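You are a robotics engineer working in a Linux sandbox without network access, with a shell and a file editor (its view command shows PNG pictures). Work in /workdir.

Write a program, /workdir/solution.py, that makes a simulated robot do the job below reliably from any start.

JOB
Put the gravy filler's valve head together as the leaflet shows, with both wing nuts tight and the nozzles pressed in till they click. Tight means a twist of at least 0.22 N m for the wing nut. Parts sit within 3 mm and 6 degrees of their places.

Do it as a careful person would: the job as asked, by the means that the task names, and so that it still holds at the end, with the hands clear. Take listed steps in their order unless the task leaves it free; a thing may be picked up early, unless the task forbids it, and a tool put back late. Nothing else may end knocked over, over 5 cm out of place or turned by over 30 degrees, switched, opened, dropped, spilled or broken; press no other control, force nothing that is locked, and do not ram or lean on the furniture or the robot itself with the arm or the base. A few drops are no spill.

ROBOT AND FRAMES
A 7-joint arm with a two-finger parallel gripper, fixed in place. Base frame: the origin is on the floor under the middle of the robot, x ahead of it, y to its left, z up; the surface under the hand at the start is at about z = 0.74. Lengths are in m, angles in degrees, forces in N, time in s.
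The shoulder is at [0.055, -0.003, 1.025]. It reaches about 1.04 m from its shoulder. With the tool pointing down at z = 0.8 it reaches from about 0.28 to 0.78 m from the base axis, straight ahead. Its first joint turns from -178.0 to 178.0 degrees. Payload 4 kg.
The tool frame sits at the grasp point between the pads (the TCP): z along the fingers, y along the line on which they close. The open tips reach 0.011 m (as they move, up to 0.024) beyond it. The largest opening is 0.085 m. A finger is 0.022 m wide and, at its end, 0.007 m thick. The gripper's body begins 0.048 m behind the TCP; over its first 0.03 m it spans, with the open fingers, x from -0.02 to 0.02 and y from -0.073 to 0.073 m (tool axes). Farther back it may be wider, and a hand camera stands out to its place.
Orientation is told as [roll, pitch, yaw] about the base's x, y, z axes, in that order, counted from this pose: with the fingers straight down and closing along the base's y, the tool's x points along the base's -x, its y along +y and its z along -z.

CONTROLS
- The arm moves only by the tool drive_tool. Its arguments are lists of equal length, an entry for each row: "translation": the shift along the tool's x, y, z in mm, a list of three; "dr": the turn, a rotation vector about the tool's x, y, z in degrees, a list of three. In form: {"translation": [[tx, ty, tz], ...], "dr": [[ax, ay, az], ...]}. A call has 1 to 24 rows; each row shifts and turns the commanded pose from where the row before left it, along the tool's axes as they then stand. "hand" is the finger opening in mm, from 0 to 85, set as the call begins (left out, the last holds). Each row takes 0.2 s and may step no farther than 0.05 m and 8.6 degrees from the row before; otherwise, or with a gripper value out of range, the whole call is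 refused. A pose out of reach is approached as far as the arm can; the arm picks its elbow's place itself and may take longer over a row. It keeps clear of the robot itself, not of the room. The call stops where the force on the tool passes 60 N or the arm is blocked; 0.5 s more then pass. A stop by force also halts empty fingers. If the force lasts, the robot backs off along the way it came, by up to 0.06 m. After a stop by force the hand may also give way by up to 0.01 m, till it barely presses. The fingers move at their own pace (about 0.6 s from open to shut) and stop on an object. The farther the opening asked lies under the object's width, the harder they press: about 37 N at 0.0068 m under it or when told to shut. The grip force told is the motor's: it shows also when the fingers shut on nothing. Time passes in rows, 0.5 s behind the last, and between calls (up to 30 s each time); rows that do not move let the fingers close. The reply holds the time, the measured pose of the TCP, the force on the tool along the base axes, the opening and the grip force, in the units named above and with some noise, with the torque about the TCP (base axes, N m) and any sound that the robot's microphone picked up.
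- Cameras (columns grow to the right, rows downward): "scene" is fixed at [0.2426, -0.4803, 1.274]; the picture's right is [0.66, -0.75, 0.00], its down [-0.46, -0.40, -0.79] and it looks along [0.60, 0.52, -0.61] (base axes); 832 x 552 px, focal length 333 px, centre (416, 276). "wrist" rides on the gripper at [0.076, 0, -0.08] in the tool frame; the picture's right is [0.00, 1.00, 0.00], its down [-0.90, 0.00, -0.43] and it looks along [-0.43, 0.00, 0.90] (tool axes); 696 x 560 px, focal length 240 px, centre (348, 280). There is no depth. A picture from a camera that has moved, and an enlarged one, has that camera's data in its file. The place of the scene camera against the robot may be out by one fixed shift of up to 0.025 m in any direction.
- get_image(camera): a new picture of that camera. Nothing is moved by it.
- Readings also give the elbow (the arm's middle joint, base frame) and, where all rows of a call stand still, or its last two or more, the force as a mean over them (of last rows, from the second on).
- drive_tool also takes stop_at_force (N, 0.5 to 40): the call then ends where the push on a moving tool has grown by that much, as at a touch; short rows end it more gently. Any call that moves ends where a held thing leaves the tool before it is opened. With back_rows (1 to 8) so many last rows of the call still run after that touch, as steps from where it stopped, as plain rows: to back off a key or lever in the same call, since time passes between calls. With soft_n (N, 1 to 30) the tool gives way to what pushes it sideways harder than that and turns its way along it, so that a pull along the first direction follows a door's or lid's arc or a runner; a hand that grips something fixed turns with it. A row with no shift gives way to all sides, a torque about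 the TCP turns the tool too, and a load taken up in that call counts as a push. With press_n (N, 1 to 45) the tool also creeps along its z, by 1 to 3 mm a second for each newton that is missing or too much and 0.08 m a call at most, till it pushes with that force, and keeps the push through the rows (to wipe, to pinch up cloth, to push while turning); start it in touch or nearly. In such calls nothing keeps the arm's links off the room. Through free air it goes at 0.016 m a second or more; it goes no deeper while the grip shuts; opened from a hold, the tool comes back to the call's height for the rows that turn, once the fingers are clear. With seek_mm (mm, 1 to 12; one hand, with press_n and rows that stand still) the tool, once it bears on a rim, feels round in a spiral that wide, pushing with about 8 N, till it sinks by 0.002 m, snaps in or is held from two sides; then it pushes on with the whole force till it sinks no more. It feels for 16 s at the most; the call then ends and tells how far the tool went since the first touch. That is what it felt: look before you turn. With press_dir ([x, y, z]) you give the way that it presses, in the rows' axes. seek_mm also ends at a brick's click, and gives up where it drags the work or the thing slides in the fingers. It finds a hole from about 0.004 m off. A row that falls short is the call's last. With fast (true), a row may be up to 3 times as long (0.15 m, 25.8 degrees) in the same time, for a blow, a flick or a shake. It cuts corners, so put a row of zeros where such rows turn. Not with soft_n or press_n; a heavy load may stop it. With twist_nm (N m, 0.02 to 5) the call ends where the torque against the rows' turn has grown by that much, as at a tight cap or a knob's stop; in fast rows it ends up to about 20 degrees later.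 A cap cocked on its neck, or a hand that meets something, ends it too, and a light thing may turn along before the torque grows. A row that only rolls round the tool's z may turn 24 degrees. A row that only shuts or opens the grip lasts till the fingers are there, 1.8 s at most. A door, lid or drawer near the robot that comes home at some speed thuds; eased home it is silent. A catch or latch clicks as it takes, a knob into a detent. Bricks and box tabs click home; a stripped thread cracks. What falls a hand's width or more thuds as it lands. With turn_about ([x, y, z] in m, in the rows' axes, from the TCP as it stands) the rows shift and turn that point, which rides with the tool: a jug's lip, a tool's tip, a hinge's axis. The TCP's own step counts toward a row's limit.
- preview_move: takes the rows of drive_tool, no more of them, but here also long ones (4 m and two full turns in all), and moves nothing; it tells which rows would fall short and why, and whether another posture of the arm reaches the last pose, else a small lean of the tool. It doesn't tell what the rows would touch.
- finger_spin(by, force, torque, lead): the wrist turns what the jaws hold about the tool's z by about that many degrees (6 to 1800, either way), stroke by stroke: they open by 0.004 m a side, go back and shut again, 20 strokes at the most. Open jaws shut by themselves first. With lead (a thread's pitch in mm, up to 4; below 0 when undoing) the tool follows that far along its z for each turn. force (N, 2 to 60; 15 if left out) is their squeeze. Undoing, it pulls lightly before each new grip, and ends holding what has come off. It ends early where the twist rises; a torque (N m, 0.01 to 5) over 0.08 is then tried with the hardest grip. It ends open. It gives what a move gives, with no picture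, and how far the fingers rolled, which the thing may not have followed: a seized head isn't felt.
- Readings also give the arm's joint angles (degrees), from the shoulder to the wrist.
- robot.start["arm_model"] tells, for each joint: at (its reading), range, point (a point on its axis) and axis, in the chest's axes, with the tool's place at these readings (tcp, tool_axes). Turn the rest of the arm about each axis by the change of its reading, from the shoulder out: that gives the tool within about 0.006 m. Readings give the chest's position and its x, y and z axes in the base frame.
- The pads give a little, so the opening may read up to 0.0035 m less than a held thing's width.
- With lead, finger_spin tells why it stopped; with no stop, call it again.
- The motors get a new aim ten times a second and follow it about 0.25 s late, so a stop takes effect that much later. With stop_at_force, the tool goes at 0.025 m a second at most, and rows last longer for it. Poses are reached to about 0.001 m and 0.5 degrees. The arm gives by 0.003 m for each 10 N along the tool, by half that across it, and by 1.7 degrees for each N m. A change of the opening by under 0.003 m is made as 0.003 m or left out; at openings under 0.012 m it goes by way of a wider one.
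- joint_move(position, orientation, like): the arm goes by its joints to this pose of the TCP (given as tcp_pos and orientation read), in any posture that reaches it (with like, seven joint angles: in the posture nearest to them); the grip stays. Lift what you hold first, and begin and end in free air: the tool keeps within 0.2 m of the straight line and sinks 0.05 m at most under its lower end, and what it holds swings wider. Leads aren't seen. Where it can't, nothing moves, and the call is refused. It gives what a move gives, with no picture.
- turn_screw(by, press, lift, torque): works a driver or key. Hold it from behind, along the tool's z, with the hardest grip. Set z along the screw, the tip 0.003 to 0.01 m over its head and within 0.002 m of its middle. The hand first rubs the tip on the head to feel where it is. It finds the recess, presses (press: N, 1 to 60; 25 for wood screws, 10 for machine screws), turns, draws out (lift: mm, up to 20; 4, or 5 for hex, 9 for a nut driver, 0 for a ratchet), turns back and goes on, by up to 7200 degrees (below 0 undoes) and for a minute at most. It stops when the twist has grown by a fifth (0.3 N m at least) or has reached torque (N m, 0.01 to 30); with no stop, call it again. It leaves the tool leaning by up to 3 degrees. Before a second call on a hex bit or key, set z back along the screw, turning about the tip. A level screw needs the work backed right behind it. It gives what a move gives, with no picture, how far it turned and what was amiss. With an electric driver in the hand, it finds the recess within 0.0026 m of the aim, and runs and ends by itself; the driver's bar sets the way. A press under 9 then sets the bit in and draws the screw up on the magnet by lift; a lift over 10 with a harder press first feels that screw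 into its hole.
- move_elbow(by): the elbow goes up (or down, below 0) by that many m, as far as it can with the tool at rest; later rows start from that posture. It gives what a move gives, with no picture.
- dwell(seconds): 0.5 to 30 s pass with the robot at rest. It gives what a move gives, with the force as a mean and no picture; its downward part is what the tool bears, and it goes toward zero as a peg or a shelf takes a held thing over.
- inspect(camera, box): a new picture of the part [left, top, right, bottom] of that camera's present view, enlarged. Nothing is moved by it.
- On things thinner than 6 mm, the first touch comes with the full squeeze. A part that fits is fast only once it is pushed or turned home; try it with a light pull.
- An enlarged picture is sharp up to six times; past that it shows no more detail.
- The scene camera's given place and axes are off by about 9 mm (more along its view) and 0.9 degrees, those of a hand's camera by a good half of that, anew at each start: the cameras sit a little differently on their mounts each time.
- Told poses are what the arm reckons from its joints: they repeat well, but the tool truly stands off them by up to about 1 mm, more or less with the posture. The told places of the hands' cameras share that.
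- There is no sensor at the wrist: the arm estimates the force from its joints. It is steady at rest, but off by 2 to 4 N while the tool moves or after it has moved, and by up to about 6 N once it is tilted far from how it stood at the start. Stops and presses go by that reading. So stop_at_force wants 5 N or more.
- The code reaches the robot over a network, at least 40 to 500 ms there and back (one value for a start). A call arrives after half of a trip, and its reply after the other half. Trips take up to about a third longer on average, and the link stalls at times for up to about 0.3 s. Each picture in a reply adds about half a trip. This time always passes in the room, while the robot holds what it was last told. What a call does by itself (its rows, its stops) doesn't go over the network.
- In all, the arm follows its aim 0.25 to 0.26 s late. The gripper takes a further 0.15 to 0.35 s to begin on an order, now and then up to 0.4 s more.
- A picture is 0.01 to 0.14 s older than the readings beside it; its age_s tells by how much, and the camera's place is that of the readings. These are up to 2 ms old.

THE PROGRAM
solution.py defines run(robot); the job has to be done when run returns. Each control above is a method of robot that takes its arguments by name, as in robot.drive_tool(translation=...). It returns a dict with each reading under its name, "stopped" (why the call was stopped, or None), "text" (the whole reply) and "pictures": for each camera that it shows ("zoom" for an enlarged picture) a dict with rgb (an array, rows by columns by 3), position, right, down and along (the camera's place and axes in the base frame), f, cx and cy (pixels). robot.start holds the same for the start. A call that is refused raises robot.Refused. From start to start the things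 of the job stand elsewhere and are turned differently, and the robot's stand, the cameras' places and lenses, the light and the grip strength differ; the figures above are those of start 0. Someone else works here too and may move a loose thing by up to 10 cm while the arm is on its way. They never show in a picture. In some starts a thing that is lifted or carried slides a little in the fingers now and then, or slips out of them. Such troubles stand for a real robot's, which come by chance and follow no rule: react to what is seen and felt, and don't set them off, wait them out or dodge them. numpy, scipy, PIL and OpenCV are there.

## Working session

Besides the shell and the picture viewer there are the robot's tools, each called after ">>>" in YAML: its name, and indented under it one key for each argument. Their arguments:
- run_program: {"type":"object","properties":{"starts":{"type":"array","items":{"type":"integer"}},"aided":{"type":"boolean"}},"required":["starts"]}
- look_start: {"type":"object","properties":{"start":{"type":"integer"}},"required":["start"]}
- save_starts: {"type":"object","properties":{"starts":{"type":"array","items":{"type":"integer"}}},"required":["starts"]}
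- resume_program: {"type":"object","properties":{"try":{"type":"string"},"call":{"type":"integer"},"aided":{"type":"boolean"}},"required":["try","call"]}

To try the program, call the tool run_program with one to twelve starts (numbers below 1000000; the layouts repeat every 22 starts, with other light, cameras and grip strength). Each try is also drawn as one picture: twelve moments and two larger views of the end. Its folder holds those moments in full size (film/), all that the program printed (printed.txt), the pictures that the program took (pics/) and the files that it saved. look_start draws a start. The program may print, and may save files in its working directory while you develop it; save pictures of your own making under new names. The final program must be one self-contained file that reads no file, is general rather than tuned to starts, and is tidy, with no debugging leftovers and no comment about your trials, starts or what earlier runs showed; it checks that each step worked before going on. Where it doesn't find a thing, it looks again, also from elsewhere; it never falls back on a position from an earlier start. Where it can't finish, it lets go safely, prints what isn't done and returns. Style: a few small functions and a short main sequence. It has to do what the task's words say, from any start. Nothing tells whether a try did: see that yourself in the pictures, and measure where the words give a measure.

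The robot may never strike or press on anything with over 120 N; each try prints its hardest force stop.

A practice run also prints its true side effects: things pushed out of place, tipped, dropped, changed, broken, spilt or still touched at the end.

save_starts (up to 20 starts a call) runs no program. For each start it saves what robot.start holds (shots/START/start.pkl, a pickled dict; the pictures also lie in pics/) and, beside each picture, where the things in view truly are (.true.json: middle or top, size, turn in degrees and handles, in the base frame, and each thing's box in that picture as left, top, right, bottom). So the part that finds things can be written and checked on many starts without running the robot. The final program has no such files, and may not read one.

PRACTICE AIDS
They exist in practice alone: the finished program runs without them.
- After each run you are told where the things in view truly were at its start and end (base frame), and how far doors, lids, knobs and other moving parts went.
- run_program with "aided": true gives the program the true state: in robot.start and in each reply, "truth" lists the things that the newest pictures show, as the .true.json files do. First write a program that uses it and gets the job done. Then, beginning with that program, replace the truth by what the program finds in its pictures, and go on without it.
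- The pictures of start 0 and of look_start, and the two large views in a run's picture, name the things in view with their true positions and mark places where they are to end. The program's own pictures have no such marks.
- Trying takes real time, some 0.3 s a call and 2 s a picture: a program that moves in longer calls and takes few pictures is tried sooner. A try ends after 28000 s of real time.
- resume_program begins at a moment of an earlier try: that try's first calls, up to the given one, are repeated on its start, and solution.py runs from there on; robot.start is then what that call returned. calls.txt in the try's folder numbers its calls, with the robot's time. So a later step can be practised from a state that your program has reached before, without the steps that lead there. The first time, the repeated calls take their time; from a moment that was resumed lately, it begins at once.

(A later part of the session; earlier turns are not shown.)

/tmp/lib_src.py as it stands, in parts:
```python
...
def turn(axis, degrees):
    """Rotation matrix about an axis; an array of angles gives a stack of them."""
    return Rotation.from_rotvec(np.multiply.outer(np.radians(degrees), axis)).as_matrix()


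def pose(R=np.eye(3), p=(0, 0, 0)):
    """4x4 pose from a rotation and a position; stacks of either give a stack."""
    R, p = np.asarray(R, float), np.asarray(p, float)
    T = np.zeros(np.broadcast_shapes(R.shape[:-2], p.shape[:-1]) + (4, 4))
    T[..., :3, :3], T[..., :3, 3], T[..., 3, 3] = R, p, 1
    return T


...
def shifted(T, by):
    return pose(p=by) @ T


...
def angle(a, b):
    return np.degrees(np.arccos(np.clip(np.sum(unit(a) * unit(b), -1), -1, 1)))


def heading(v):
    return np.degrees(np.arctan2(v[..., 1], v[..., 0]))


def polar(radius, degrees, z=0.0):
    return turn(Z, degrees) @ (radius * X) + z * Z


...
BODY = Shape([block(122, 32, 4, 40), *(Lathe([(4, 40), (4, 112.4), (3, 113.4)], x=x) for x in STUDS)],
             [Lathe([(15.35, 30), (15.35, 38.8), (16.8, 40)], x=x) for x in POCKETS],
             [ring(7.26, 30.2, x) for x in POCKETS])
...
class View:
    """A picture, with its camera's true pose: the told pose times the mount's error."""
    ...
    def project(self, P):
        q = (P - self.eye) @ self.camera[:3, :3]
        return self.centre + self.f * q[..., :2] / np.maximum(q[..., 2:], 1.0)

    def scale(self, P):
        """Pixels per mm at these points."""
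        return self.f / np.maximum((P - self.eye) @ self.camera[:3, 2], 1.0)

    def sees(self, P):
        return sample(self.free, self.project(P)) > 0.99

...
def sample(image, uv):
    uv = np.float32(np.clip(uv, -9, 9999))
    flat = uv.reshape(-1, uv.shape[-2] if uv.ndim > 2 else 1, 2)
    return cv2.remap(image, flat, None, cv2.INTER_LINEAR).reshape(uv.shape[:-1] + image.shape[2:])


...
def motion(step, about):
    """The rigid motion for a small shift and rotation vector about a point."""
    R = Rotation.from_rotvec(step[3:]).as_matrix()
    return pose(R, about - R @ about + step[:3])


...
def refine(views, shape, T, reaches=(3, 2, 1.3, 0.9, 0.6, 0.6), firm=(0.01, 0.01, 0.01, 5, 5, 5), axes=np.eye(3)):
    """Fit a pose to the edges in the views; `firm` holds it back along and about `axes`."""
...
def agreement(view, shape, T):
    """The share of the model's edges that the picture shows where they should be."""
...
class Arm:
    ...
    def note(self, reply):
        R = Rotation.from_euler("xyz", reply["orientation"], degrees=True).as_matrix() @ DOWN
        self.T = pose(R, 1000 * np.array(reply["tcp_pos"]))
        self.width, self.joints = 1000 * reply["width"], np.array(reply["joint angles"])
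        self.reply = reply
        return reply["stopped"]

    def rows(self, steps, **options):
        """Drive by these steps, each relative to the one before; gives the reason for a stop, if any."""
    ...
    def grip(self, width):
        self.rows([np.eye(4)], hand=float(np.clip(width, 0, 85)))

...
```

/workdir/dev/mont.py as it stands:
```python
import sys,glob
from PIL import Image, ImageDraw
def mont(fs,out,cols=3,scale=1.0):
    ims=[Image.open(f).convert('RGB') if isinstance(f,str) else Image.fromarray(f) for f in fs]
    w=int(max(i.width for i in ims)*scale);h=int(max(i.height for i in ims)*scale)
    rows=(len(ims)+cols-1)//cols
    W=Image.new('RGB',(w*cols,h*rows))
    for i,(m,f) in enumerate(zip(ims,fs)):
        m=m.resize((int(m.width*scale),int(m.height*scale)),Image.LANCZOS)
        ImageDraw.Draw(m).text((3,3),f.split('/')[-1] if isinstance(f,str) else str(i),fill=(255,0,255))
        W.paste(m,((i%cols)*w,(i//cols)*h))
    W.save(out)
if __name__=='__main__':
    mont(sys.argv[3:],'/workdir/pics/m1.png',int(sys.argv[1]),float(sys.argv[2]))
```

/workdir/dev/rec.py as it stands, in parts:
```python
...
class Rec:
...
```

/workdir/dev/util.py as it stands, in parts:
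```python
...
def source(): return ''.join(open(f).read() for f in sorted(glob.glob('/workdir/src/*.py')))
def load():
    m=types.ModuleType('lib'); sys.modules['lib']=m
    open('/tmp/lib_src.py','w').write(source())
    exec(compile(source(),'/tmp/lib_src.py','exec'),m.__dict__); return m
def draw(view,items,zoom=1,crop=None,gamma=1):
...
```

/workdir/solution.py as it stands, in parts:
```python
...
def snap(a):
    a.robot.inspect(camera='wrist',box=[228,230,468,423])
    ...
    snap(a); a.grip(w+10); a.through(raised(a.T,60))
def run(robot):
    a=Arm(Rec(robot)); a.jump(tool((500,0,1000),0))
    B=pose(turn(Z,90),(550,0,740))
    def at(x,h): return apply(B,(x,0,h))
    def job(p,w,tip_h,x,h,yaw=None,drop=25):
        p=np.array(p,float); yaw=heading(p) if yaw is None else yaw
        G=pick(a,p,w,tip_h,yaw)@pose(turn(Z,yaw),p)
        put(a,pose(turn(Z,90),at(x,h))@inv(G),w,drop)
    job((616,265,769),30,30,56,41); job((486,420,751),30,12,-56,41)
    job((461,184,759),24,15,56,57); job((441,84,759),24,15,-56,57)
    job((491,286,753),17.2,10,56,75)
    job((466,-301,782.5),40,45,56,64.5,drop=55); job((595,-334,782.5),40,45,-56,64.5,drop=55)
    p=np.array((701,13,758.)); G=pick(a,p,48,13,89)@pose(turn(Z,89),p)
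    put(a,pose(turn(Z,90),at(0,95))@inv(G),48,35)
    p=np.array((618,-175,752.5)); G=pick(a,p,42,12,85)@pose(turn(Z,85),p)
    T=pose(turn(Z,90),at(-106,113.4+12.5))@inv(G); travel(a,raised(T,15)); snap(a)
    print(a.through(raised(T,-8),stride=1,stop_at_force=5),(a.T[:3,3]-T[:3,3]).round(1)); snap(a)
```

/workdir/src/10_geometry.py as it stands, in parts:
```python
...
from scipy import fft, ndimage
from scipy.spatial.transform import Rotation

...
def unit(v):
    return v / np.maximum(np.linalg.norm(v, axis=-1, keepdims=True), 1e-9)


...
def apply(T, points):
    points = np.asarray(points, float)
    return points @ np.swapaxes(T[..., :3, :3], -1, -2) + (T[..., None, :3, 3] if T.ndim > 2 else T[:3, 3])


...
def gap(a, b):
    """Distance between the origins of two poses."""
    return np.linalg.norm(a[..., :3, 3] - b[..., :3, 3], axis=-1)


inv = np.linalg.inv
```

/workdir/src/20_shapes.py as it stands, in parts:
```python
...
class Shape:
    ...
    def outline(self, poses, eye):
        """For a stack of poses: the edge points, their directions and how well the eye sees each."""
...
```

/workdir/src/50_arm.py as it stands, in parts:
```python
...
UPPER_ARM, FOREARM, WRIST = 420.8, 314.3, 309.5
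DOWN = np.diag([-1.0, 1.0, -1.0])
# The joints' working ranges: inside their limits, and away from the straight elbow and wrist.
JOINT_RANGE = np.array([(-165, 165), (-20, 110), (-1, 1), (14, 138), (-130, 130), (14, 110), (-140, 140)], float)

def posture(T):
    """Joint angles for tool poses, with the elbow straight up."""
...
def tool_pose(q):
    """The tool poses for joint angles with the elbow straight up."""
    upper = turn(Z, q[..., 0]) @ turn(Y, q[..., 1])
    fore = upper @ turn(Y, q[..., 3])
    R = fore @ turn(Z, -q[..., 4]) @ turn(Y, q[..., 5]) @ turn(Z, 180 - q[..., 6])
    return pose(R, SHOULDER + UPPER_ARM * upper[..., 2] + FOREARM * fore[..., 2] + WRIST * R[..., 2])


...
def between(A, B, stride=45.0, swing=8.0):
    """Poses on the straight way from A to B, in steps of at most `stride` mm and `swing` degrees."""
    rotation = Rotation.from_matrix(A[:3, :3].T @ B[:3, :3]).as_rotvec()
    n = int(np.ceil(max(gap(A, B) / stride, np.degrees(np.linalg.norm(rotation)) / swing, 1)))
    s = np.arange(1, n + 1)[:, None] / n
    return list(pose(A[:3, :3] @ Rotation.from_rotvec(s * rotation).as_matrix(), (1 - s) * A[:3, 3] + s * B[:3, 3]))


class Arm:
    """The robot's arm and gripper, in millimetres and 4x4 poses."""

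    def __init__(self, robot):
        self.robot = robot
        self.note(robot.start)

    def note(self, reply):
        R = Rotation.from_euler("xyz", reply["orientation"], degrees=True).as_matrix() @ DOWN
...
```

View /workdir/pics/m1.png

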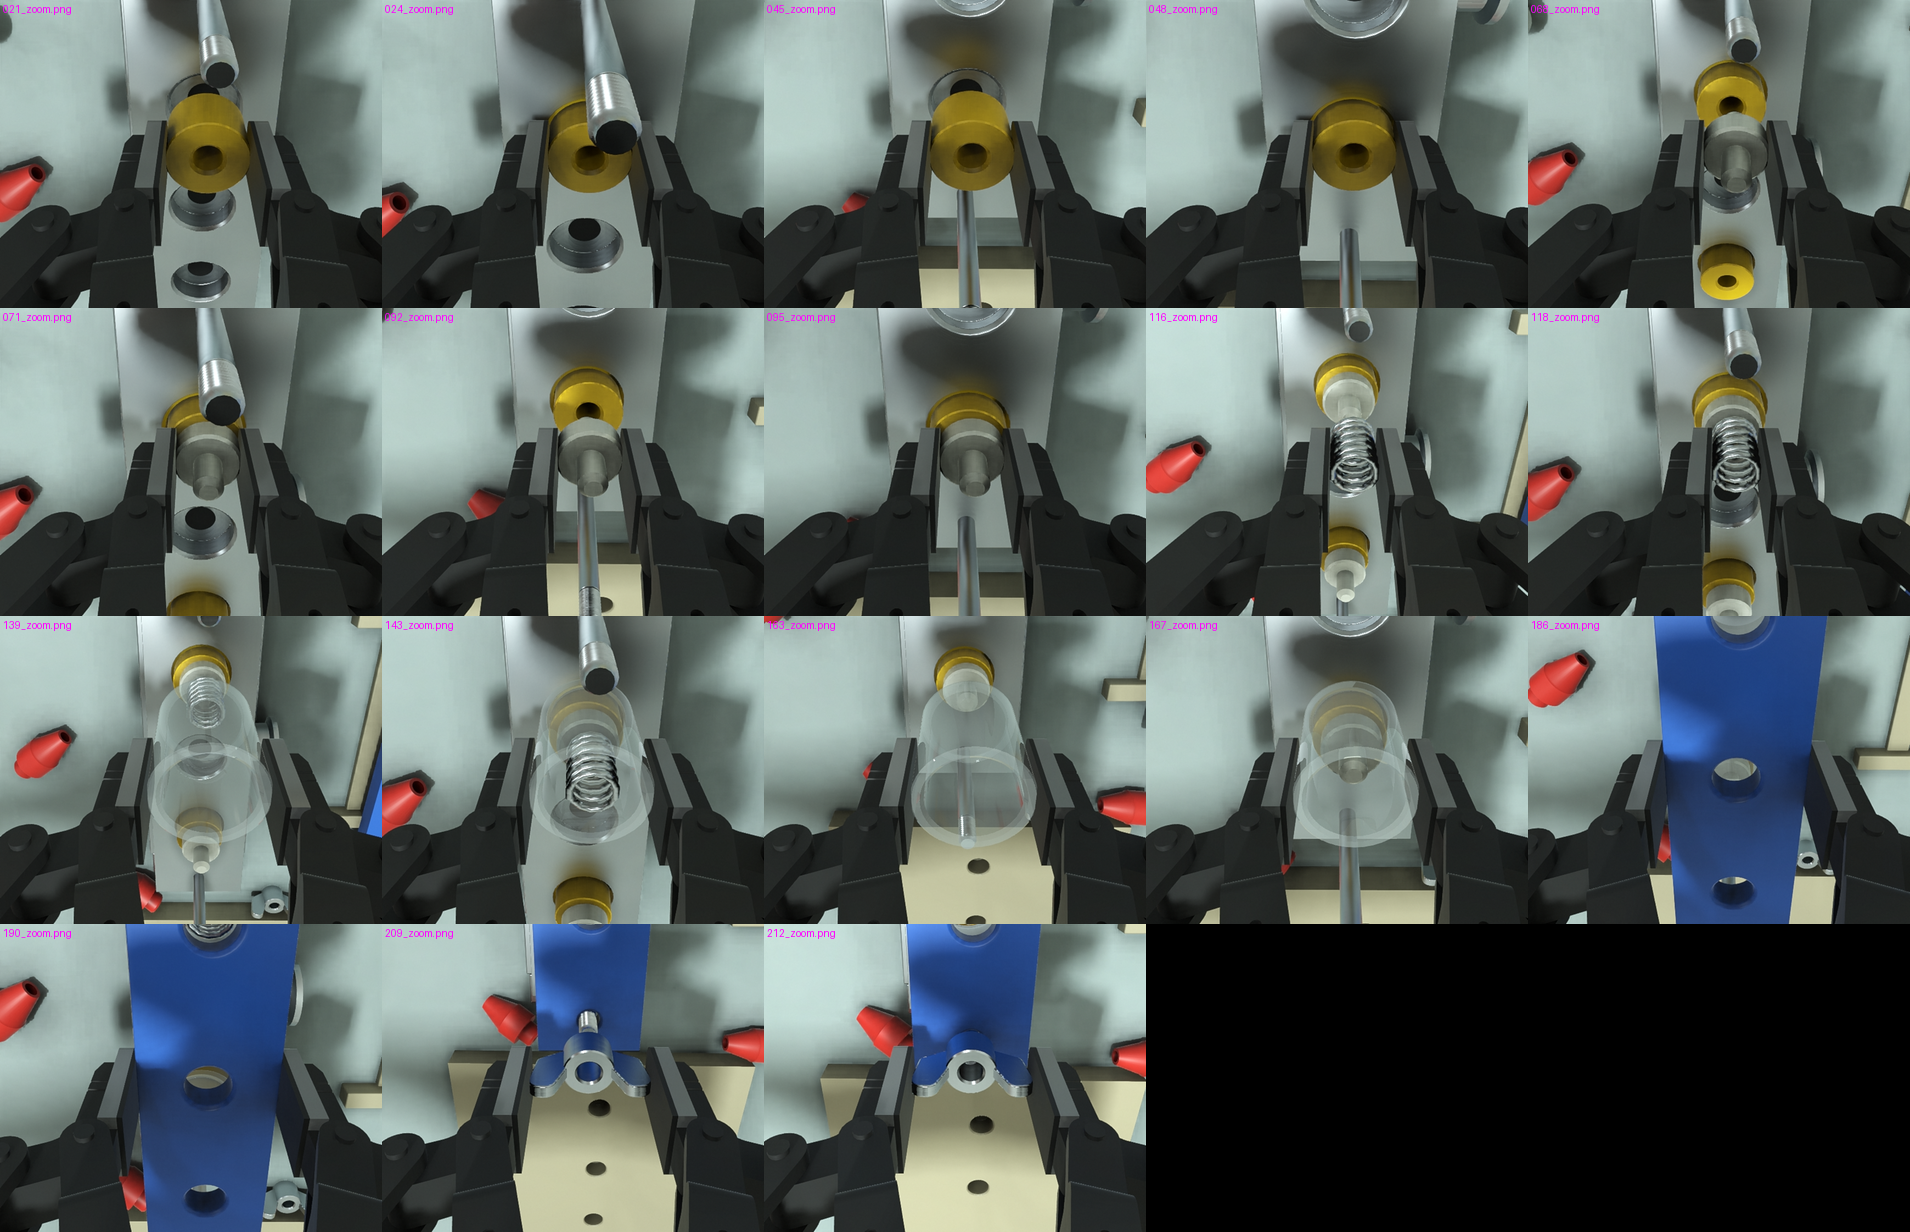

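```bash
cd /workdir; tail -3 runs/009_start0/calls.txt | cut -c1-200; cp solution.py dev/mech0.py; python3 - <<'EOF'
s=open('solution.py').read()
s=s[:s.index('def run(robot):')]+'''def run(robot):
    a=Arm(Rec(robot)); r=a.robot
    for i in range(3):
        a.note(r.finger_spin(by=720,lead=1.25,force=20,torque=0.35)); print(a.reply['text'][-420:]); print(a.T[:3,3],a.joints,a.width); snap(a)
'''
open('solution.py','w').write(s)
EOF
```

```text
179 284.5 s inspect
180 289.8 s drive_tool
181 290.1 s inspect
```

>>> resume_program:
  try: "runs/009_start0"
  call: 180
  aided: true

```text
start 0: the program ran to its end; ended at 467 s after 6 calls; force stops 0; side effects: none; picture: runs/010_start0/film.png
truly, at the start (base frame, m): valve seat middle [0.616, 0.265, 0.769], turned 89.0 degrees; valve seat middle [0.486, 0.42, 0.751], turned -177.0 degrees; valve seat middle [0.744, 0.173, 0.758], turned 67.0 degrees; poppet middle [0.743, 0.445, 0.759], turned -62.0 degrees; poppet middle [0.461, 0.184, 0.759], turned -74.0 degrees; poppet middle [0.441, 0.084, 0.759], turned -107.0 degrees; spring middle [0.771, 0.318, 0.753], turned 102.0 degrees; spring middle [0.491, 0.286, 0.753], turned -49.0 degrees; spring middle [0.761, 0.029, 0.753], turned 95.0 degrees; sight tube middle [0.466, -0.301, 0.783], turned 147.0 degrees; sight tube middle [0.54, -0.429, 0.765], turned 62.0 degrees; sight tube middle [0.595, -0.334, 0.783], turned -101.0 degrees; head cover middle [0.701, 0.013, 0.758], turned 89.0 degrees; wing nut middle [0.766, -0.294, 0.749], turned 98.0 degrees; wing nut middle [0.618, -0.175, 0.752], turned -5.0 degrees; nozzle middle [0.676, -0.174, 0.752], turned 84.0 degrees
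truly, at the end (base frame, m): valve seat middle [0.55, 0.056, 0.781], turned 157.0 degrees; valve seat middle [0.55, -0.056, 0.781], turned -128.0 degrees; valve seat middle [0.744, 0.173, 0.758], turned 67.0 degrees; poppet middle [0.743, 0.445, 0.759], turned -62.0 degrees; poppet middle [0.55, 0.057, 0.797], turned -4.0 degrees; spring middle [0.771, 0.318, 0.753], turned 102.0 degrees; spring middle [0.761, 0.029, 0.753], turned 95.0 degrees; sight tube middle [0.55, 0.056, 0.805], turned -89.0 degrees; sight tube middle [0.54, -0.429, 0.765], turned 62.0 degrees; sight tube middle [0.551, -0.055, 0.805], turned 18.0 degrees; head cover middle [0.551, 0.0, 0.835], turned 90.0 degrees; wing nut middle [0.766, -0.294, 0.749], turned 98.0 degrees; wing nut middle [0.55, -0.106, 0.853], turned 1.0 degrees; nozzle middle [0.678, -0.175, 0.752], turned 85.0 degrees; nozzle middle [0.44, -0.016, 0.752], turned 39.0 degrees; nozzle middle [0.499, -0.153, 0.753], turned -139.0 degrees
.1
tcp_pos: [0.5499, -0.106, 0.881]
orientation: [-0.5, 0.7, 89.4]
contact_force: [0.6, 1.1, 1.2]
mean force: [0.66, 1.12, 1.13]
wrist_torque: [-0.11, 0.16, 0.02]
width: 0.0626
gripper_force: 0.1
joint angles: [3.5, 36.0, 24.8, 90.9, -16.7, 56.1, -64.3]
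elbow: [0.309, 0.0091, 1.364]
chest position: [-0.0001, -0.0, 1.0247]
chest axes: [[1.0, 0.0, 0.0], [0.0, 1.0, 0.0], [0.0, 0.0, 1.0]]
fingers rolled: 720.0
strokes: 5
[ 549.9 -106.   881. ] [  3.5  36.   24.8  90.9 -16.7  56.1 -64.3] 62.6
cp_pos: [0.5497, -0.1053, 0.8796]
orientation: [-1.3, 0.3, 89.7]
contact_force: [-0.1, -0.1, 2.8]
mean force: [0.23, -0.2, 2.85]
wrist_torque: [-0.04, -0.05, 0.07]
width: 0.0619
gripper_force: 0.0
joint angles: [3.6, 35.7, 25.3, 91.9, -17.8, 55.0, -63.0]
elbow: [0.3082, 0.01, 1.365]
chest position: [-0.0001, -0.0, 1.0247]
chest axes: [[1.0, 0.0, 0.0], [0.0, 1.0, 0.0], [0.0, 0.0, 1.0]]
fingers rolled: 720.0
strokes: 6
[ 549.7 -105.3  879.6] [  3.6  35.7  25.3  91.9 -17.8  55.  -63. ] 61.9
cp_pos: [0.5496, -0.1062, 0.8774]
orientation: [-1.5, 0.3, 90.2]
contact_force: [0.7, -0.5, 0.9]
mean force: [0.74, -0.46, 0.85]
wrist_torque: [0.14, 0.11, 0.05]
width: 0.0619
gripper_force: 0.1
joint angles: [5.6, 36.3, 28.7, 92.3, -20.6, 55.1, -59.9]
elbow: [0.3109, 0.018, 1.3618]
chest position: [-0.0001, -0.0, 1.0247]
chest axes: [[1.0, 0.0, 0.0], [0.0, 1.0, 0.0], [0.0, 0.0, 1.0]]
fingers rolled: 720.0
strokes: 6
[ 549.6 -106.2  877.4] [  5.6  36.3  28.7  92.3 -20.6  55.1 -59.9] 61.9
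```

```bash
cd /workdir; cut -c1-420 runs/010_start0/trace.txt; python3 dev/mont.py 3 0.8 $(ls runs/010_start0/pics/*zoom*.png | tail -3)
```

```text
1 w41 t340 finger_spin {'by': 720, 'lead': 1.25, 'force': 20, 'torque': 0.35} p[549.9, -106.0, 881.0] o[-0.5, 0.7, 89.4] F[0.6, 1.1, 1.2] M[-0.11, 0.16, 0.02] w62.6 g0.1 q[4, 36, 25, 91, -17, 56, -64] fingers rolled: 720.0 | strokes: 5
2 w43 inspect {'camera': 'wrist', 'box': [228, 230, 468, 423]} 
3 w93 t404 finger_spin {'by': 720, 'lead': 1.25, 'force': 20, 'torque': 0.35} p[549.7, -105.3, 879.6] o[-1.3, 0.3, 89.7] F[-0.1, -0.1, 2.8] M[-0.04, -0.05, 0.07] w61.9 g0.0 q[4, 36, 25, 92, -18, 55, -63] fingers rolled: 720.0 | strokes: 6
4 w95 inspect {'camera': 'wrist', 'box': [228, 230, 468, 423]} 
5 w173 t467 finger_spin {'by': 720, 'lead': 1.25, 'force': 20, 'torque': 0.35} p[549.6, -106.2, 877.4] o[-1.5, 0.3, 90.2] F[0.7, -0.5, 0.9] M[0.14, 0.11, 0.05] w61.9 g0.1 q[6, 36, 29, 92, -21, 55, -60] fingers rolled: 720.0 | strokes: 6
6 w174 inspect {'camera': 'wrist', 'box': [228, 230, 468, 423]} 
```

View /workdir/pics/m1.png

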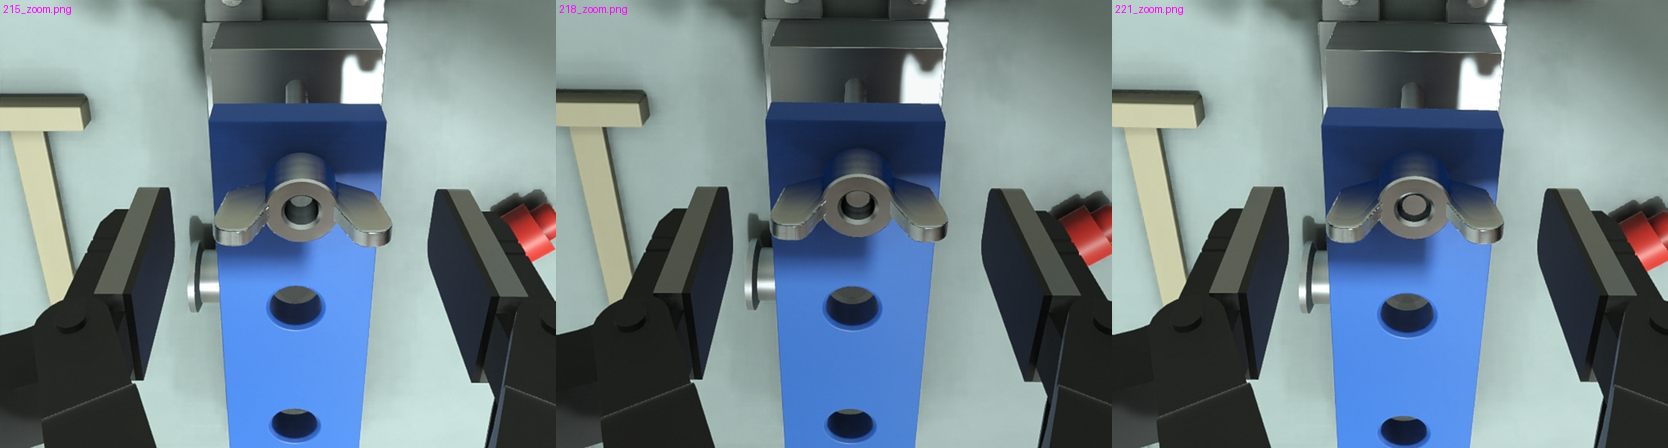

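```bash
cd /workdir; tail -3 runs/010_start0/calls.txt | cut -c1-200; python3 - <<'EOF'
s=open('solution.py').read()
s=s[:s.index('def run(robot):')]+'''def run(robot):
    a=Arm(Rec(robot)); r=a.robot
    a.rows([pose(turn(Z,-20))]*9); a.grip(33); print(a.width,a.reply['wrist_torque'])
    for i in range(16):
        st=a.rows([pose(turn(Z,3),(0,0,3/360*1.25))]*4+[np.eye(4)]*2); print(i,a.reply['orientation'],a.reply['wrist_torque'],a.reply['contact_force'],round(a.width,1),round(a.T[2,3],1),st)
        if abs(a.reply['wrist_torque'][2])>1.3: break
    snap(a); a.grip(62); snap(a)
'''
open('solution.py','w').write(s)
EOF
```

```text
184 403.7 s inspect
185 466.8 s finger_spin
186 467.0 s inspect
```

>>> resume_program:
  try: "runs/010_start0"
  call: 185
  aided: true

```text
start 0: the program ran to its end; ended at 506 s after 21 calls; force stops 0; side effects: none; picture: runs/011_start0/film.png
truly, at the start (base frame, m): valve seat middle [0.616, 0.265, 0.769], turned 89.0 degrees; valve seat middle [0.486, 0.42, 0.751], turned -177.0 degrees; valve seat middle [0.744, 0.173, 0.758], turned 67.0 degrees; poppet middle [0.743, 0.445, 0.759], turned -62.0 degrees; poppet middle [0.461, 0.184, 0.759], turned -74.0 degrees; poppet middle [0.441, 0.084, 0.759], turned -107.0 degrees; spring middle [0.771, 0.318, 0.753], turned 102.0 degrees; spring middle [0.491, 0.286, 0.753], turned -49.0 degrees; spring middle [0.761, 0.029, 0.753], turned 95.0 degrees; sight tube middle [0.466, -0.301, 0.783], turned 147.0 degrees; sight tube middle [0.54, -0.429, 0.765], turned 62.0 degrees; sight tube middle [0.595, -0.334, 0.783], turned -101.0 degrees; head cover middle [0.701, 0.013, 0.758], turned 89.0 degrees; wing nut middle [0.766, -0.294, 0.749], turned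 98.0 degrees; wing nut middle [0.618, -0.175, 0.752], turned -5.0 degrees; nozzle middle [0.676, -0.174, 0.752], turned 84.0 degrees
truly, at the end (base frame, m): valve seat middle [0.55, 0.056, 0.781], turned 157.0 degrees; valve seat middle [0.55, -0.056, 0.781], turned -128.0 degrees; poppet middle [0.743, 0.445, 0.759], turned -62.0 degrees; poppet middle [0.55, 0.057, 0.797], turned -4.0 degrees; spring middle [0.771, 0.318, 0.753], turned 102.0 degrees; sight tube middle [0.55, 0.056, 0.805], turned -89.0 degrees; sight tube middle [0.54, -0.429, 0.765], turned 62.0 degrees; sight tube middle [0.551, -0.055, 0.805], turned 18.0 degrees; head cover middle [0.551, 0.0, 0.837], turned 90.0 degrees; wing nut middle [0.766, -0.294, 0.749], turned 98.0 degrees; wing nut middle [0.55, -0.106, 0.853], turned 170.0 degrees; nozzle middle [0.678, -0.175, 0.752], turned 85.0 degrees; nozzle middle [0.44, -0.016, 0.752], turned 39.0 degrees; nozzle middle [0.499, -0.153, 0.753], turned -139.0 degrees; cover rest middle [0.675, 0.0, 0.746], turned -90.0 degrees; drying board middle [0.563, -0.299, 0.749], turned -91.0 degrees
42.5 [0.18, 0.34, 0.08]
0 [1.6, -0.2, -101.9] [0.1, 0.22, -0.03] [1.4, 0.7, 1.4] 42.5 876.7 None
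1 [1.6, 0.2, -113.9] [0.13, 0.08, -0.01] [0.7, 0.3, 1.1] 42.5 876.7 None
2 [1.7, 0.5, -125.9] [0.16, 0.03, -0.01] [1.0, 0.2, 2.1] 42.5 876.6 None
3 [1.6, 1.0, -137.7] [0.06, -0.14, 0.08] [-0.4, -0.5, 1.7] 42.5 876.6 None
4 [1.5, 1.0, -149.7] [-0.09, 0.08, 0.03] [0.3, 0.6, 1.2] 42.5 876.5 None
5 [1.2, 1.2, -162.0] [-0.03, -0.12, -0.01] [-0.3, 0.6, 2.1] 42.5 876.5 None
6 [1.0, 1.6, -173.7] [0.11, 0.12, 0.02] [0.9, -0.8, 0.9] 42.5 876.4 None
7 [0.6, 1.8, 174.2] [-0.2, 0.22, 0.05] [0.5, 1.3, 0.4] 42.5 876.4 None
8 [0.4, 1.9, 162.3] [0.0, 0.2, 0.07] [1.3, 0.4, 1.4] 42.5 876.4 None
9 [0.1, 1.8, 150.0] [-0.16, 0.21, 0.05] [0.9, -0.1, 1.1] 42.5 876.4 None
10 [-0.1, 1.7, 138.2] [-0.02, 0.32, -0.05] [1.2, 0.4, 1.8] 42.5 876.4 None
11 [-0.3, 1.2, 126.4] [-0.03, 0.35, -0.03] [1.6, 0.5, -1.4] 42.5 876.4 None
12 [-1.0, 0.9, 114.0] [0.15, -0.07, 0.08] [-0.8, -0.7, 1.7] 42.5 876.6 None
13 [-1.2, 0.7, 102.2] [0.04, 0.19, 0.15] [0.7, -0.1, 1.1] 42.5 876.6 None
14 [-1.3, 0.4, 90.4] [0.07, 0.09, 0.04] [0.6, 0.1, 1.6] 42.5 876.5 None
15 [-1.3, 0.3, 78.3] [-0.19, 0.16, -0.03] [1.1, 1.4, 0.2] 42.5 876.5 None
```

```bash
cd /workdir; df -h . | tail -1; du -sh runs; cat > src/35_search.py <<'EOF'


class EdgeMap:
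    """A view's edges laid on a level plane, as complex numbers: clearness at twice the edge's angle."""

    def __init__(self, view, centre, half, cell):
        self.view, self.centre, self.cell, self.half = view, np.array(centre, float), cell, round(half / cell)
        steps = (np.arange(4 * self.half) - 2 * self.half - 0.5) * cell / 2
        uv = view.project(np.float32(self.centre + steps[:, None, None] * Y + steps[:, None] * X))
        blur = max(0.7, 0.3 * cell * view.scale(self.centre))
        flat = sample(cv2.GaussianBlur(view.log, (0, 0), blur), uv)
        gx, gy = (cv2.Sobel(flat, -1, *order) for order in ((1, 0), (0, 1)))
        tensor, free = np.sum((gy - 1j * gx) ** 2, axis=2), sample(view.free, uv) > 0.99
        grain = np.percentile(np.abs(tensor[free]), 40) + 1e-4 if free.any() else 1.0
        field = (free * tensor / (np.abs(tensor) + 12 * grain)).reshape(2 * self.half, 2, -1, 2).mean((1, 3))
        self.field = np.complex64(ndimage.gaussian_filter(field, 0.6))

    def cells(self, P):
        """Where the rays through these points meet the plane, as column + 1j * row."""
        eye = self.view.eye
        Q = (eye + (P - eye) * (self.centre[2] - eye[2]) / (P[..., 2:] - eye[2]) - self.centre) / self.cell
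        return Q[..., 0] + 1j * Q[..., 1] + self.half * (1 + 1j)

    def search(self, shape, poses, reach):
        """Slide each pose level by up to `reach` to where its outline fits best; gives scores and poses."""
        P, D, shows = shape.outline(poses, self.view.eye)
        at = self.cells(P)
        way = self.cells(P + 0.01 * D) - at
        weights = shows * np.exp(2j * np.angle(way)) / shows.sum(1, keepdims=True)
        at = np.stack([np.rint(at.imag), np.rint(at.real)]).astype(int)
        n, low, high = round(reach / self.cell), at.min((1, 2)), at.max((1, 2))
        size = [fft.next_fast_len(s) for s in high - low + 2 * n + 1]
        rows, columns = (np.clip(np.arange(s) + a - n, 0, 2 * self.half - 1) for s, a in zip(size, low))
        spectrum = fft.fft2(self.field[rows[:, None], columns])
        scores, shifts = np.zeros(len(poses)), np.zeros((len(poses), 3))
        for i in range(len(poses)):
            template = np.zeros(size, np.complex64)
            np.add.at(template, (at[0, i] - low[0], at[1, i] - low[1]), weights[i])
            fits = fft.ifft2(spectrum * fft.fft2(template).conj()).real[:2 * n + 1, :2 * n + 1]
            scores[i], shifts[i, 1::-1] = fits.max(), np.subtract(np.unravel_index(fits.argmax(), fits.shape), n)
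        nearer = (self.view.eye[2] - poses[:, 2, 3:]) / (self.view.eye[2] - self.centre[2])
        return scores, shifted(poses, shifts * self.cell * nearer)


def spun(T, step, span=360):
    """The pose turned about the upright through its origin, in steps."""
    return pose(turn(Z, np.arange(0, span, step)) @ T[:3, :3], T[:3, 3])
EOF
cat > dev/t_find.py <<'EOF'
import sys; sys.path.insert(0,'/workdir/dev')
from util import *
m=load(); globals().update({k:v for k,v in m.__dict__.items() if not k.startswith('__')})
ims=[]
for s in range(0,22):
    d=pickle.load(open(f'shots/{s}/start.pkl','rb'))
    v=View(d['pictures']['wrist']); t=time.time()
    az=heading(np.array(d['tcp_pos']))
    best=[]
    for da in (-50,-25,0,25,50):
        c=polar(560,az+da,780); em=EdgeMap(v,c,330,2.5)
        sc,Ts=em.search(BODY,spun(pose(p=c-40*Z),3,180),140); best.append((sc.max(),Ts[sc.argmax()]))
    sc,T=max(best,key=lambda b:b[0]); T=refine([v],BODY,T,(6,4,3,2,2))
    print(s,round(sc,2),[round(b[0],2) for b in best],T[:3,3],round(heading(T[:3,0])),round(agreement(v,BODY,T),2),round(time.time()-t,1))
    ims.append(draw(v,[(BODY,T)])[60:460])
mont(ims[:12],'pics/m1.png',3,0.8)
EOF
python3 dev/t_find.py
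```

```text
/dev/vda        252G  1.8G   80G   3% /
333M	runs
0 0.53 [np.float64(0.21), np.float64(0.49), np.float64(0.53), np.float64(0.23), np.float64(0.21)] [544.55   5.67 735.26] 90 0.55 0.8
1 0.56 [np.float64(0.16), np.float64(0.19), np.float64(0.2), np.float64(0.32), np.float64(0.56)] [540.99  91.59 747.46] 91 0.49 0.8
2 0.53 [np.float64(0.1), np.float64(0.18), np.float64(0.23), np.float64(0.53), np.float64(0.47)] [550.19 115.53 745.06] 90 0.37 0.8
3 0.57 [np.float64(0.19), np.float64(0.34), np.float64(0.57), np.float64(0.23), np.float64(0.17)] [552.18  -3.99 737.38] 91 0.48 0.8
4 0.61 [np.float64(0.16), np.float64(0.19), np.float64(0.39), np.float64(0.61), np.float64(0.21)] [544.77  46.78 744.95] 89 0.71 0.8
5 0.56 [np.float64(0.08), np.float64(0.24), np.float64(0.31), np.float64(0.56), np.float64(0.22)] [ 542.55 -206.    746.46] 89 0.6 0.8
6 0.58 [np.float64(0.19), np.float64(0.58), np.float64(0.38), np.float64(0.2), np.float64(0.12)] [546.84  -3.54 738.08] 90 0.69 0.8
7 0.56 [np.float64(0.56), np.float64(0.27), np.float64(0.23), np.float64(0.24), np.float64(0.02)] [553.65   7.77 738.  ] 90 0.61 0.8
8 0.58 [np.float64(0.08), np.float64(0.25), np.float64(0.21), np.float64(0.58), np.float64(0.3)] [ 534.98 -107.38  753.55] 88 0.66 0.7
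9 0.54 [np.float64(0.25), np.float64(0.23), np.float64(0.54), np.float64(0.24), np.float64(0.29)] [588.54 -45.5  747.43] 90 0.69 0.7
10 0.57 [np.float64(0.23), np.float64(0.57), np.float64(0.39), np.float64(0.19), np.float64(0.12)] [550.51   3.78 748.13] 90 0.49 0.8
11 0.6 [np.float64(0.21), np.float64(0.27), np.float64(0.6), np.float64(0.57), np.float64(0.18)] [551.36  57.77 732.76] 91 0.49 0.8
12 0.54 [np.float64(0.03), np.float64(0.51), np.float64(0.54), np.float64(0.24), np.float64(0.21)] [ 191.96 -562.6   738.66] 1 0.2 0.8
13 0.57 [np.float64(0.14), np.float64(0.29), np.float64(0.57), np.float64(0.24), np.float64(0.14)] [551.75  53.91 734.86] 90 0.78 0.8
14 0.62 [np.float64(0.23), np.float64(0.57), np.float64(0.62), np.float64(0.32), np.float64(0.02)] [561.54  35.74 734.45] 90 0.43 0.8
15 0.61 [np.float64(0.16), np.float64(0.61), np.float64(0.25), np.float64(0.21), np.float64(0.14)] [549.69 -52.53 738.76] 90 0.76 0.8
16 0.62 [np.float64(0.29), np.float64(0.62), np.float64(0.25), np.float64(0.21), np.float64(0.24)] [ 541.  -101.6  742.7] 90 0.64 0.8
17 0.54 [np.float64(0.15), np.float64(0.19), np.float64(0.54), np.float64(0.34), np.float64(0.2)] [554.74  91.8  741.88] 89 0.57 0.8
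18 0.66 [np.float64(0.09), np.float64(0.18), np.float64(0.2), np.float64(0.66), np.float64(0.2)] [ 547.49 -100.02  739.33] 90 0.76 0.8
19 0.55 [np.float64(0.13), np.float64(0.21), np.float64(0.24), np.float64(0.55), np.float64(0.23)] [550.29  96.99 736.32] 89 0.68 0.8
20 0.53 [np.float64(0.53), np.float64(0.38), np.float64(0.23), np.float64(0.2), np.float64(0.04)] [549.35   0.56 752.02] 91 0.57 0.9
21 0.25 [np.float64(0.21), np.float64(0.25), np.float64(0.2), np.float64(0.22), np.float64(0.03)] [580.52 185.4  742.66] 160 0.14 0.8
```

```bash
cd /workdir; python3 - <<'EOF'
s=open('src/50_arm.py').read()
s=s[:s.index('class Arm:')]+'''def hand_pose(yaw, tilt, p=(0, 0, 0)):
    """The tool pointing down with its camera toward `yaw`, then tilted so that the camera rises."""
    return pose(turn(Z, np.add(yaw, 180)) @ turn(Y, tilt) @ DOWN, p)


def apart(A, B):
    """How far two poses differ: mm, with a degree counted as one."""
    return gap(A, B) + np.degrees(np.linalg.norm(A[..., :3, :3] - B[..., :3, :3], axis=(-1, -2))) / 2 ** 0.5


class Arm:
    """The arm and gripper. `T` is the measured pose of the tool and `aim` the commanded one."""

    def __init__(self, robot):
        self.robot = robot
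        self.note(robot.start)
        self.aim = self.T

    def note(self, reply):
        R = Rotation.from_euler("xyz", reply["orientation"], degrees=True).as_matrix() @ DOWN
        self.T, self.width, self.reply = pose(R, 1000 * np.array(reply["tcp_pos"])), 1000 * reply["width"], reply
        return reply["stopped"]

    def follow(self, way, **options):
        """Drive through these poses, a row for each; gives the reason for a stop, if there was one."""
        for first in range(0, len(way), 24):
            poses = np.array([self.aim, *way[first:first + 24]])
            rows = inv(poses[:-1]) @ poses[1:]
            turns = Rotation.from_matrix(rows[:, :3, :3]).as_rotvec(degrees=True)
            self.aim = poses[-1]
            stop = self.note(self.robot.drive_tool(translation=rows[:, :3, 3].tolist(), dr=turns.tolist(), **options))
            if stop:
                passed = np.array([T for A, B in zip(poses, poses[1:]) for T in between(A, B, 0.2, 0.2)])
                self.aim = passed[apart(passed, self.T).argmin()]
            if apart(self.aim, self.T) > 5 or "press_n" in options:
                self.aim = self.T
            if stop:
                return stop

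    def go(self, *poses, stride=45.0, **options):
        way = [self.aim]
        for T in poses:
            way += between(way[-1], T, stride)
        return self.follow(way[1:], **options)

    def grip(self, width):
        self.go(self.aim, hand=float(np.clip(width, 0, 85)))

    def jump(self, T):
        """Go by the joints into the usual posture for this pose."""
        angles = Rotation.from_matrix(T[:3, :3] @ DOWN).as_euler("xyz", degrees=True)
        self.note(self.robot.joint_move(position=(T[:3, 3] / 1000).tolist(), orientation=angles.tolist(),
                                        like=posture(T).tolist()))
        self.aim = self.T

    def travel(self, T, **options):
        """Rise to the carrying height, cross along the joints' own way and come down to T."""
        A, B = aloft(self.aim), aloft(T)
        steps = 2 + int(np.abs(posture(A) - posture(B)).max() / 20)
        stop = self.go(*aloft(tool_pose(np.linspace(posture(A), posture(B), steps)[:-1])), B, **options)
        if not stop and apart(self.T, B) > 5:
            self.jump(B)
        if not stop and apart(self.aim, T) > 0.1:
            stop = self.go(T)
        return stop


def aloft(T):
    return shifted(T, np.maximum(CARRY - T[..., 2, 3:], 0) * Z)
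'''
s=s.replace('''DOWN = np.diag''','''TABLE, CARRY = 740.0, 930.0   # heights of the table, roughly, and of the tool on its way
DOWN = np.diag''')
s=s.replace('(14, 138), (-130, 130), (14, 110), (-140, 140)]','(10, 140), (-130, 130), (11, 111), (-160, 160)]')
open('src/50_arm.py','w').write(s)
EOF
cat > src/52_hand.py <<'EOF'


# ---------------------------------------------------------------- the hand and its camera

# Boxes in the tool's frame, as (x, y, z) ranges.
PALM = [((-19, 19), (-38, 38), (-100, -48)), ((-19, 19), (-72, 72), (-100, -58))]
FITTINGS = [((58, 86), (-13, 13), (-100, -77)), ((66, 96), (-13, 13), (-114, -88)), ((-53, 60), (-18, 18), (-120, -86)),
            ((-53, -30), (-18, 18), (-115, -75)), ((33, 78), (-46, 46), (-156, -132)),
            ((-40, 40), (-40, 40), (-130, -85)), ((-46, 46), (-46, 46), (-260, -130))]


def fingertip(width):
    """How far beyond the tool's origin the fingers end at this opening."""
    return np.interp(width, [0, 20, 40, 60, 85], [24, 23.8, 22.3, 18.7, 11])


def fingers(width):
    """Boxes for the pads, their backs and the knuckles."""
    y, z = width / 2, fingertip(width)
    return [((-x, x), (side * (y + near), side * (y + far)), (z - back, z - front))
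            for x, near, far, back, front in ((11, 0, 7.5, 38, 0), (9, 7.5, 13, 42, 5), (18, 0, 30, 65, 40))
            for side in (-1, 1)]


class Camera:
    """The wrist camera. `error` is its true pose in the frame of the told one."""

    def __init__(self, arm):
        self.arm, self.error = arm, np.eye(4)
        self.whole = View(arm.robot.start["pictures"]["wrist"])
        self.mount = inv(arm.T) @ self.whole.told

    def over(self, point, distance, yaw, tilt, ray):
        """The tool pose that sees a point along `ray` (tool frame), from this distance."""
        T = hand_pose(yaw, tilt)
        return shifted(T, point - apply(T, self.mount[:3, 3] + distance * unit(ray)))

    def shoot(self, point, zoom):
        """An enlarged picture around a point, with the hand masked out."""
        self.whole.camera = self.arm.T @ self.mount @ self.error
        size = np.array(self.whole.rgb.shape[1::-1])
        half = size / zoom / 2
        middle = np.clip(self.whole.project(point), half, size - half)
        reply = self.arm.robot.inspect(camera="wrist", box=np.r_[middle - half, middle + half].tolist())
        return self.view(reply["pictures"]["zoom"], self.arm.width)

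    def view(self, picture, width):
        view = View(picture, self.error)
        view.tool = view.told @ inv(self.mount)
        for box in fingers(width + 1) + PALM:
            corners = view.project(apply(view.tool, list(itertools.product(*box))))
            cv2.fillConvexPoly(view.free, cv2.convexHull(np.int32(corners)), 0)
        return view

    def calibrate(self, views, fits, body):
        """Find the mount's error and the body's pose that best explain the outline fitted in each view."""
        seen = [(v, P, v.project(apply(T, P))) for v, T in zip(views, fits)
                for P in [BODY.points[v.sees(apply(T, BODY.points))][::8]]]

        def unpack(x):
            return motion(np.r_[x[:3], np.radians(x[3:6])], np.zeros(3)), pose(turn(Z, x[6]), x[7:])

        def misses(x):
            self.error, T = unpack(x)
            for v in views:
                v.camera = v.told @ self.error
            return np.concatenate([(v.project(apply(T, P)) - uv).ravel() for v, P, uv in seen]
                                  + [x[:6] / [8, 8, 8, 0.6, 0.6, 0.6]])

        best = least_squares(misses, np.r_[np.zeros(6), heading(body[:3, 0]), body[:3, 3]], loss="soft_l1").x
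        misses(best)
        return unpack(best)[1]
EOF
sed -i 's/^from scipy.spatial.transform import Rotation/from scipy.optimize import least_squares\nfrom scipy.spatial.transform import Rotation/' src/10_geometry.py
cat > src/60_bench.py <<'EOF'


# ---------------------------------------------------------------- finding the body

LEVEL = (0.01, 0.01, 0.01, 1e7, 1e7, 5)   # firmness of a fit that stays level


class Trouble(Exception):
    """The job can't go on."""


def overview(camera, azimuth):
    """The pose and the point for a wide picture of the bench in this direction."""
    point = polar(680, azimuth, TABLE)
    return camera.over(point, 520, azimuth, 22, Z - 0.05 * X), point


def best_match(view, shape, poses, reach, cell):
    centre = poses[0, :3, 3]
    scores, found = EdgeMap(view, centre, reach + 1.5 * shape.radius, cell).search(shape, poses, reach)
    return scores.max(), found[scores.argmax()]


def find_body(camera):
    """A first pose for the valve body, from wide pictures to all sides if need be."""
    arm, ahead = camera.arm, heading(camera.arm.T[:3, 3])
    arm.jump(overview(camera, ahead)[0])
    for azimuth in np.clip(ahead + np.array([0, 45, -45, -90, 90]), -160, 160):
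        T, point = overview(camera, azimuth)
        arm.travel(T, hand=85)
        view = camera.shoot(point, 1)
        score, T = max((best_match(view, BODY, spun(pose(p=polar(r, azimuth + aside, TABLE)), 3, 180), 120, 2.5)
                        for r in (500, 680) for aside in range(-54, 55, 18)), key=lambda match: match[0])
        if score > 0.42:
            return refine([view], BODY, T, (6, 4, 3, 2, 2), LEVEL)
    raise Trouble("the valve body is not to be seen")


def calibrate(camera, body):
    """Picture the body from all round, to learn both its pose and the camera's; gives the pose."""
    views, fits = [], []
    for yaw, tilt, distance in ((0, 15, 330), (-60, 30, 270), (-130, -5, 280), (0, -20, 230), (130, -5, 280), (60, 30, 270)):
        point = body[:3, 3] + 40 * Z
        camera.arm.travel(camera.over(point, distance, heading(point) + yaw, tilt, Z - 0.2 * X))
        views.append(camera.shoot(point, distance / 115))
        T = best_match(views[-1], BODY, body[None], 30, 1.5)[1]
        fits.append(refine(views[-1:], BODY, T, (8, 6, 4, 3, 2, 2, 1.3, 0.9, 0.6), (0.01, 0.01, 0.01, 1e3, 1e3, 5)))
        body = camera.calibrate(views, fits, body)
    for reach in (2, 1):
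        fits = [refine([view], BODY, body, (reach, reach, 0.6), (0.1, 0.1, 0.1, 1e3, 1e3, 1e3)) for view in views]
        body = camera.calibrate(views, fits, body)
    if np.median([agreement(view, BODY, body) for view in views]) < 0.45:
        raise Trouble("the pictures of the valve body don't agree")
    return body


def lookout(camera, point, height, aside=0.0):
    """The tool pose for a picture of a point from above, from as near as the arm gets."""
    radius, azimuth = np.hypot(*point[:2]), heading(point)
    eye = polar(np.clip(radius, 450, 830 - height / 3), azimuth, TABLE + height) + aside * polar(1, azimuth + 90)
    T = hand_pose(azimuth, np.clip((radius - 480) / 14, 0, 30))
    return shifted(T, eye - apply(T, camera.mount[:3, 3]))
EOF
cat > solution.py <<'EOF'
import sys; sys.path.insert(0,'/workdir/dev')
from util import source
from rec import Rec
import pickle
exec(source())
def run(robot):
    arm=Arm(Rec(robot)); cam=Camera(arm); log=[]; tag=['find']; errs=[]; truth={}
    def addtruth(r):
        for t in r.get('truth') or []: truth[(t['name'],tuple(np.round(t['centre'],3)))]=t
    addtruth(robot.start)
    ov=cam.view
    def view(p,w):
        log.append((tag[0],{**p,'rgb':cv2.imencode('.png',np.asarray(p['rgb']))[1]},w,arm.T)); return ov(p,w)
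    cam.view=view
    oi=arm.robot.inspect
    def insp(**k):
        r=oi(**k); addtruth(r); errs.append(np.r_[arm.T[:3,3]-arm.aim[:3,3],apart(arm.T,arm.aim),arm.reply['joint angles'][2]]); return r
    arm.robot.inspect=insp
    body=find_body(cam); tag[0]='cal'; body=calibrate(cam,body); az=heading(body[:3,3])
    tag[0]='over'; T,p=overview(cam,az); arm.travel(T); cam.shoot(p,1)
    tag[0]='survey'
    for r,azs in ((450,(-60,-30,0,30,60)),(700,(60,36,12,-12,-36,-60)),(930,(-44,-24,24,44))):
        for a in azs:
            p=polar(r,az+a,TABLE); arm.travel(lookout(cam,p,400)); cam.shoot(p,2.8)
    parts=[t for t in truth.values() if t['name'] in('valve seat','poppet','spring','sight tube','wing nut','nozzle','head cover')]
    for t in sorted(parts,key=lambda t:heading(np.array(t['centre']))):
        p=1000*np.array(t['centre']); tag[0]=('close',t['name'],p)
        for s in (-65,65): arm.travel(lookout(cam,p,290,s)); cam.shoot(p,3)
    pickle.dump(dict(log=log,truth=list(truth.values()),error=cam.error,mount=cam.mount,body=body),open('data.pkl','wb'))
    E=np.array(errs); print('err',E[:,:3].mean(0).round(1),E[:,:3].std(0).round(2),E[:,3].max().round(1),'j3',abs(E[:,4]).max(),'body',body[:3,3].round(1),heading(body[:3,0]).round(2),cam.error[:3,3].round(1),len(parts))
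EOF
```

```text
(no output)
```

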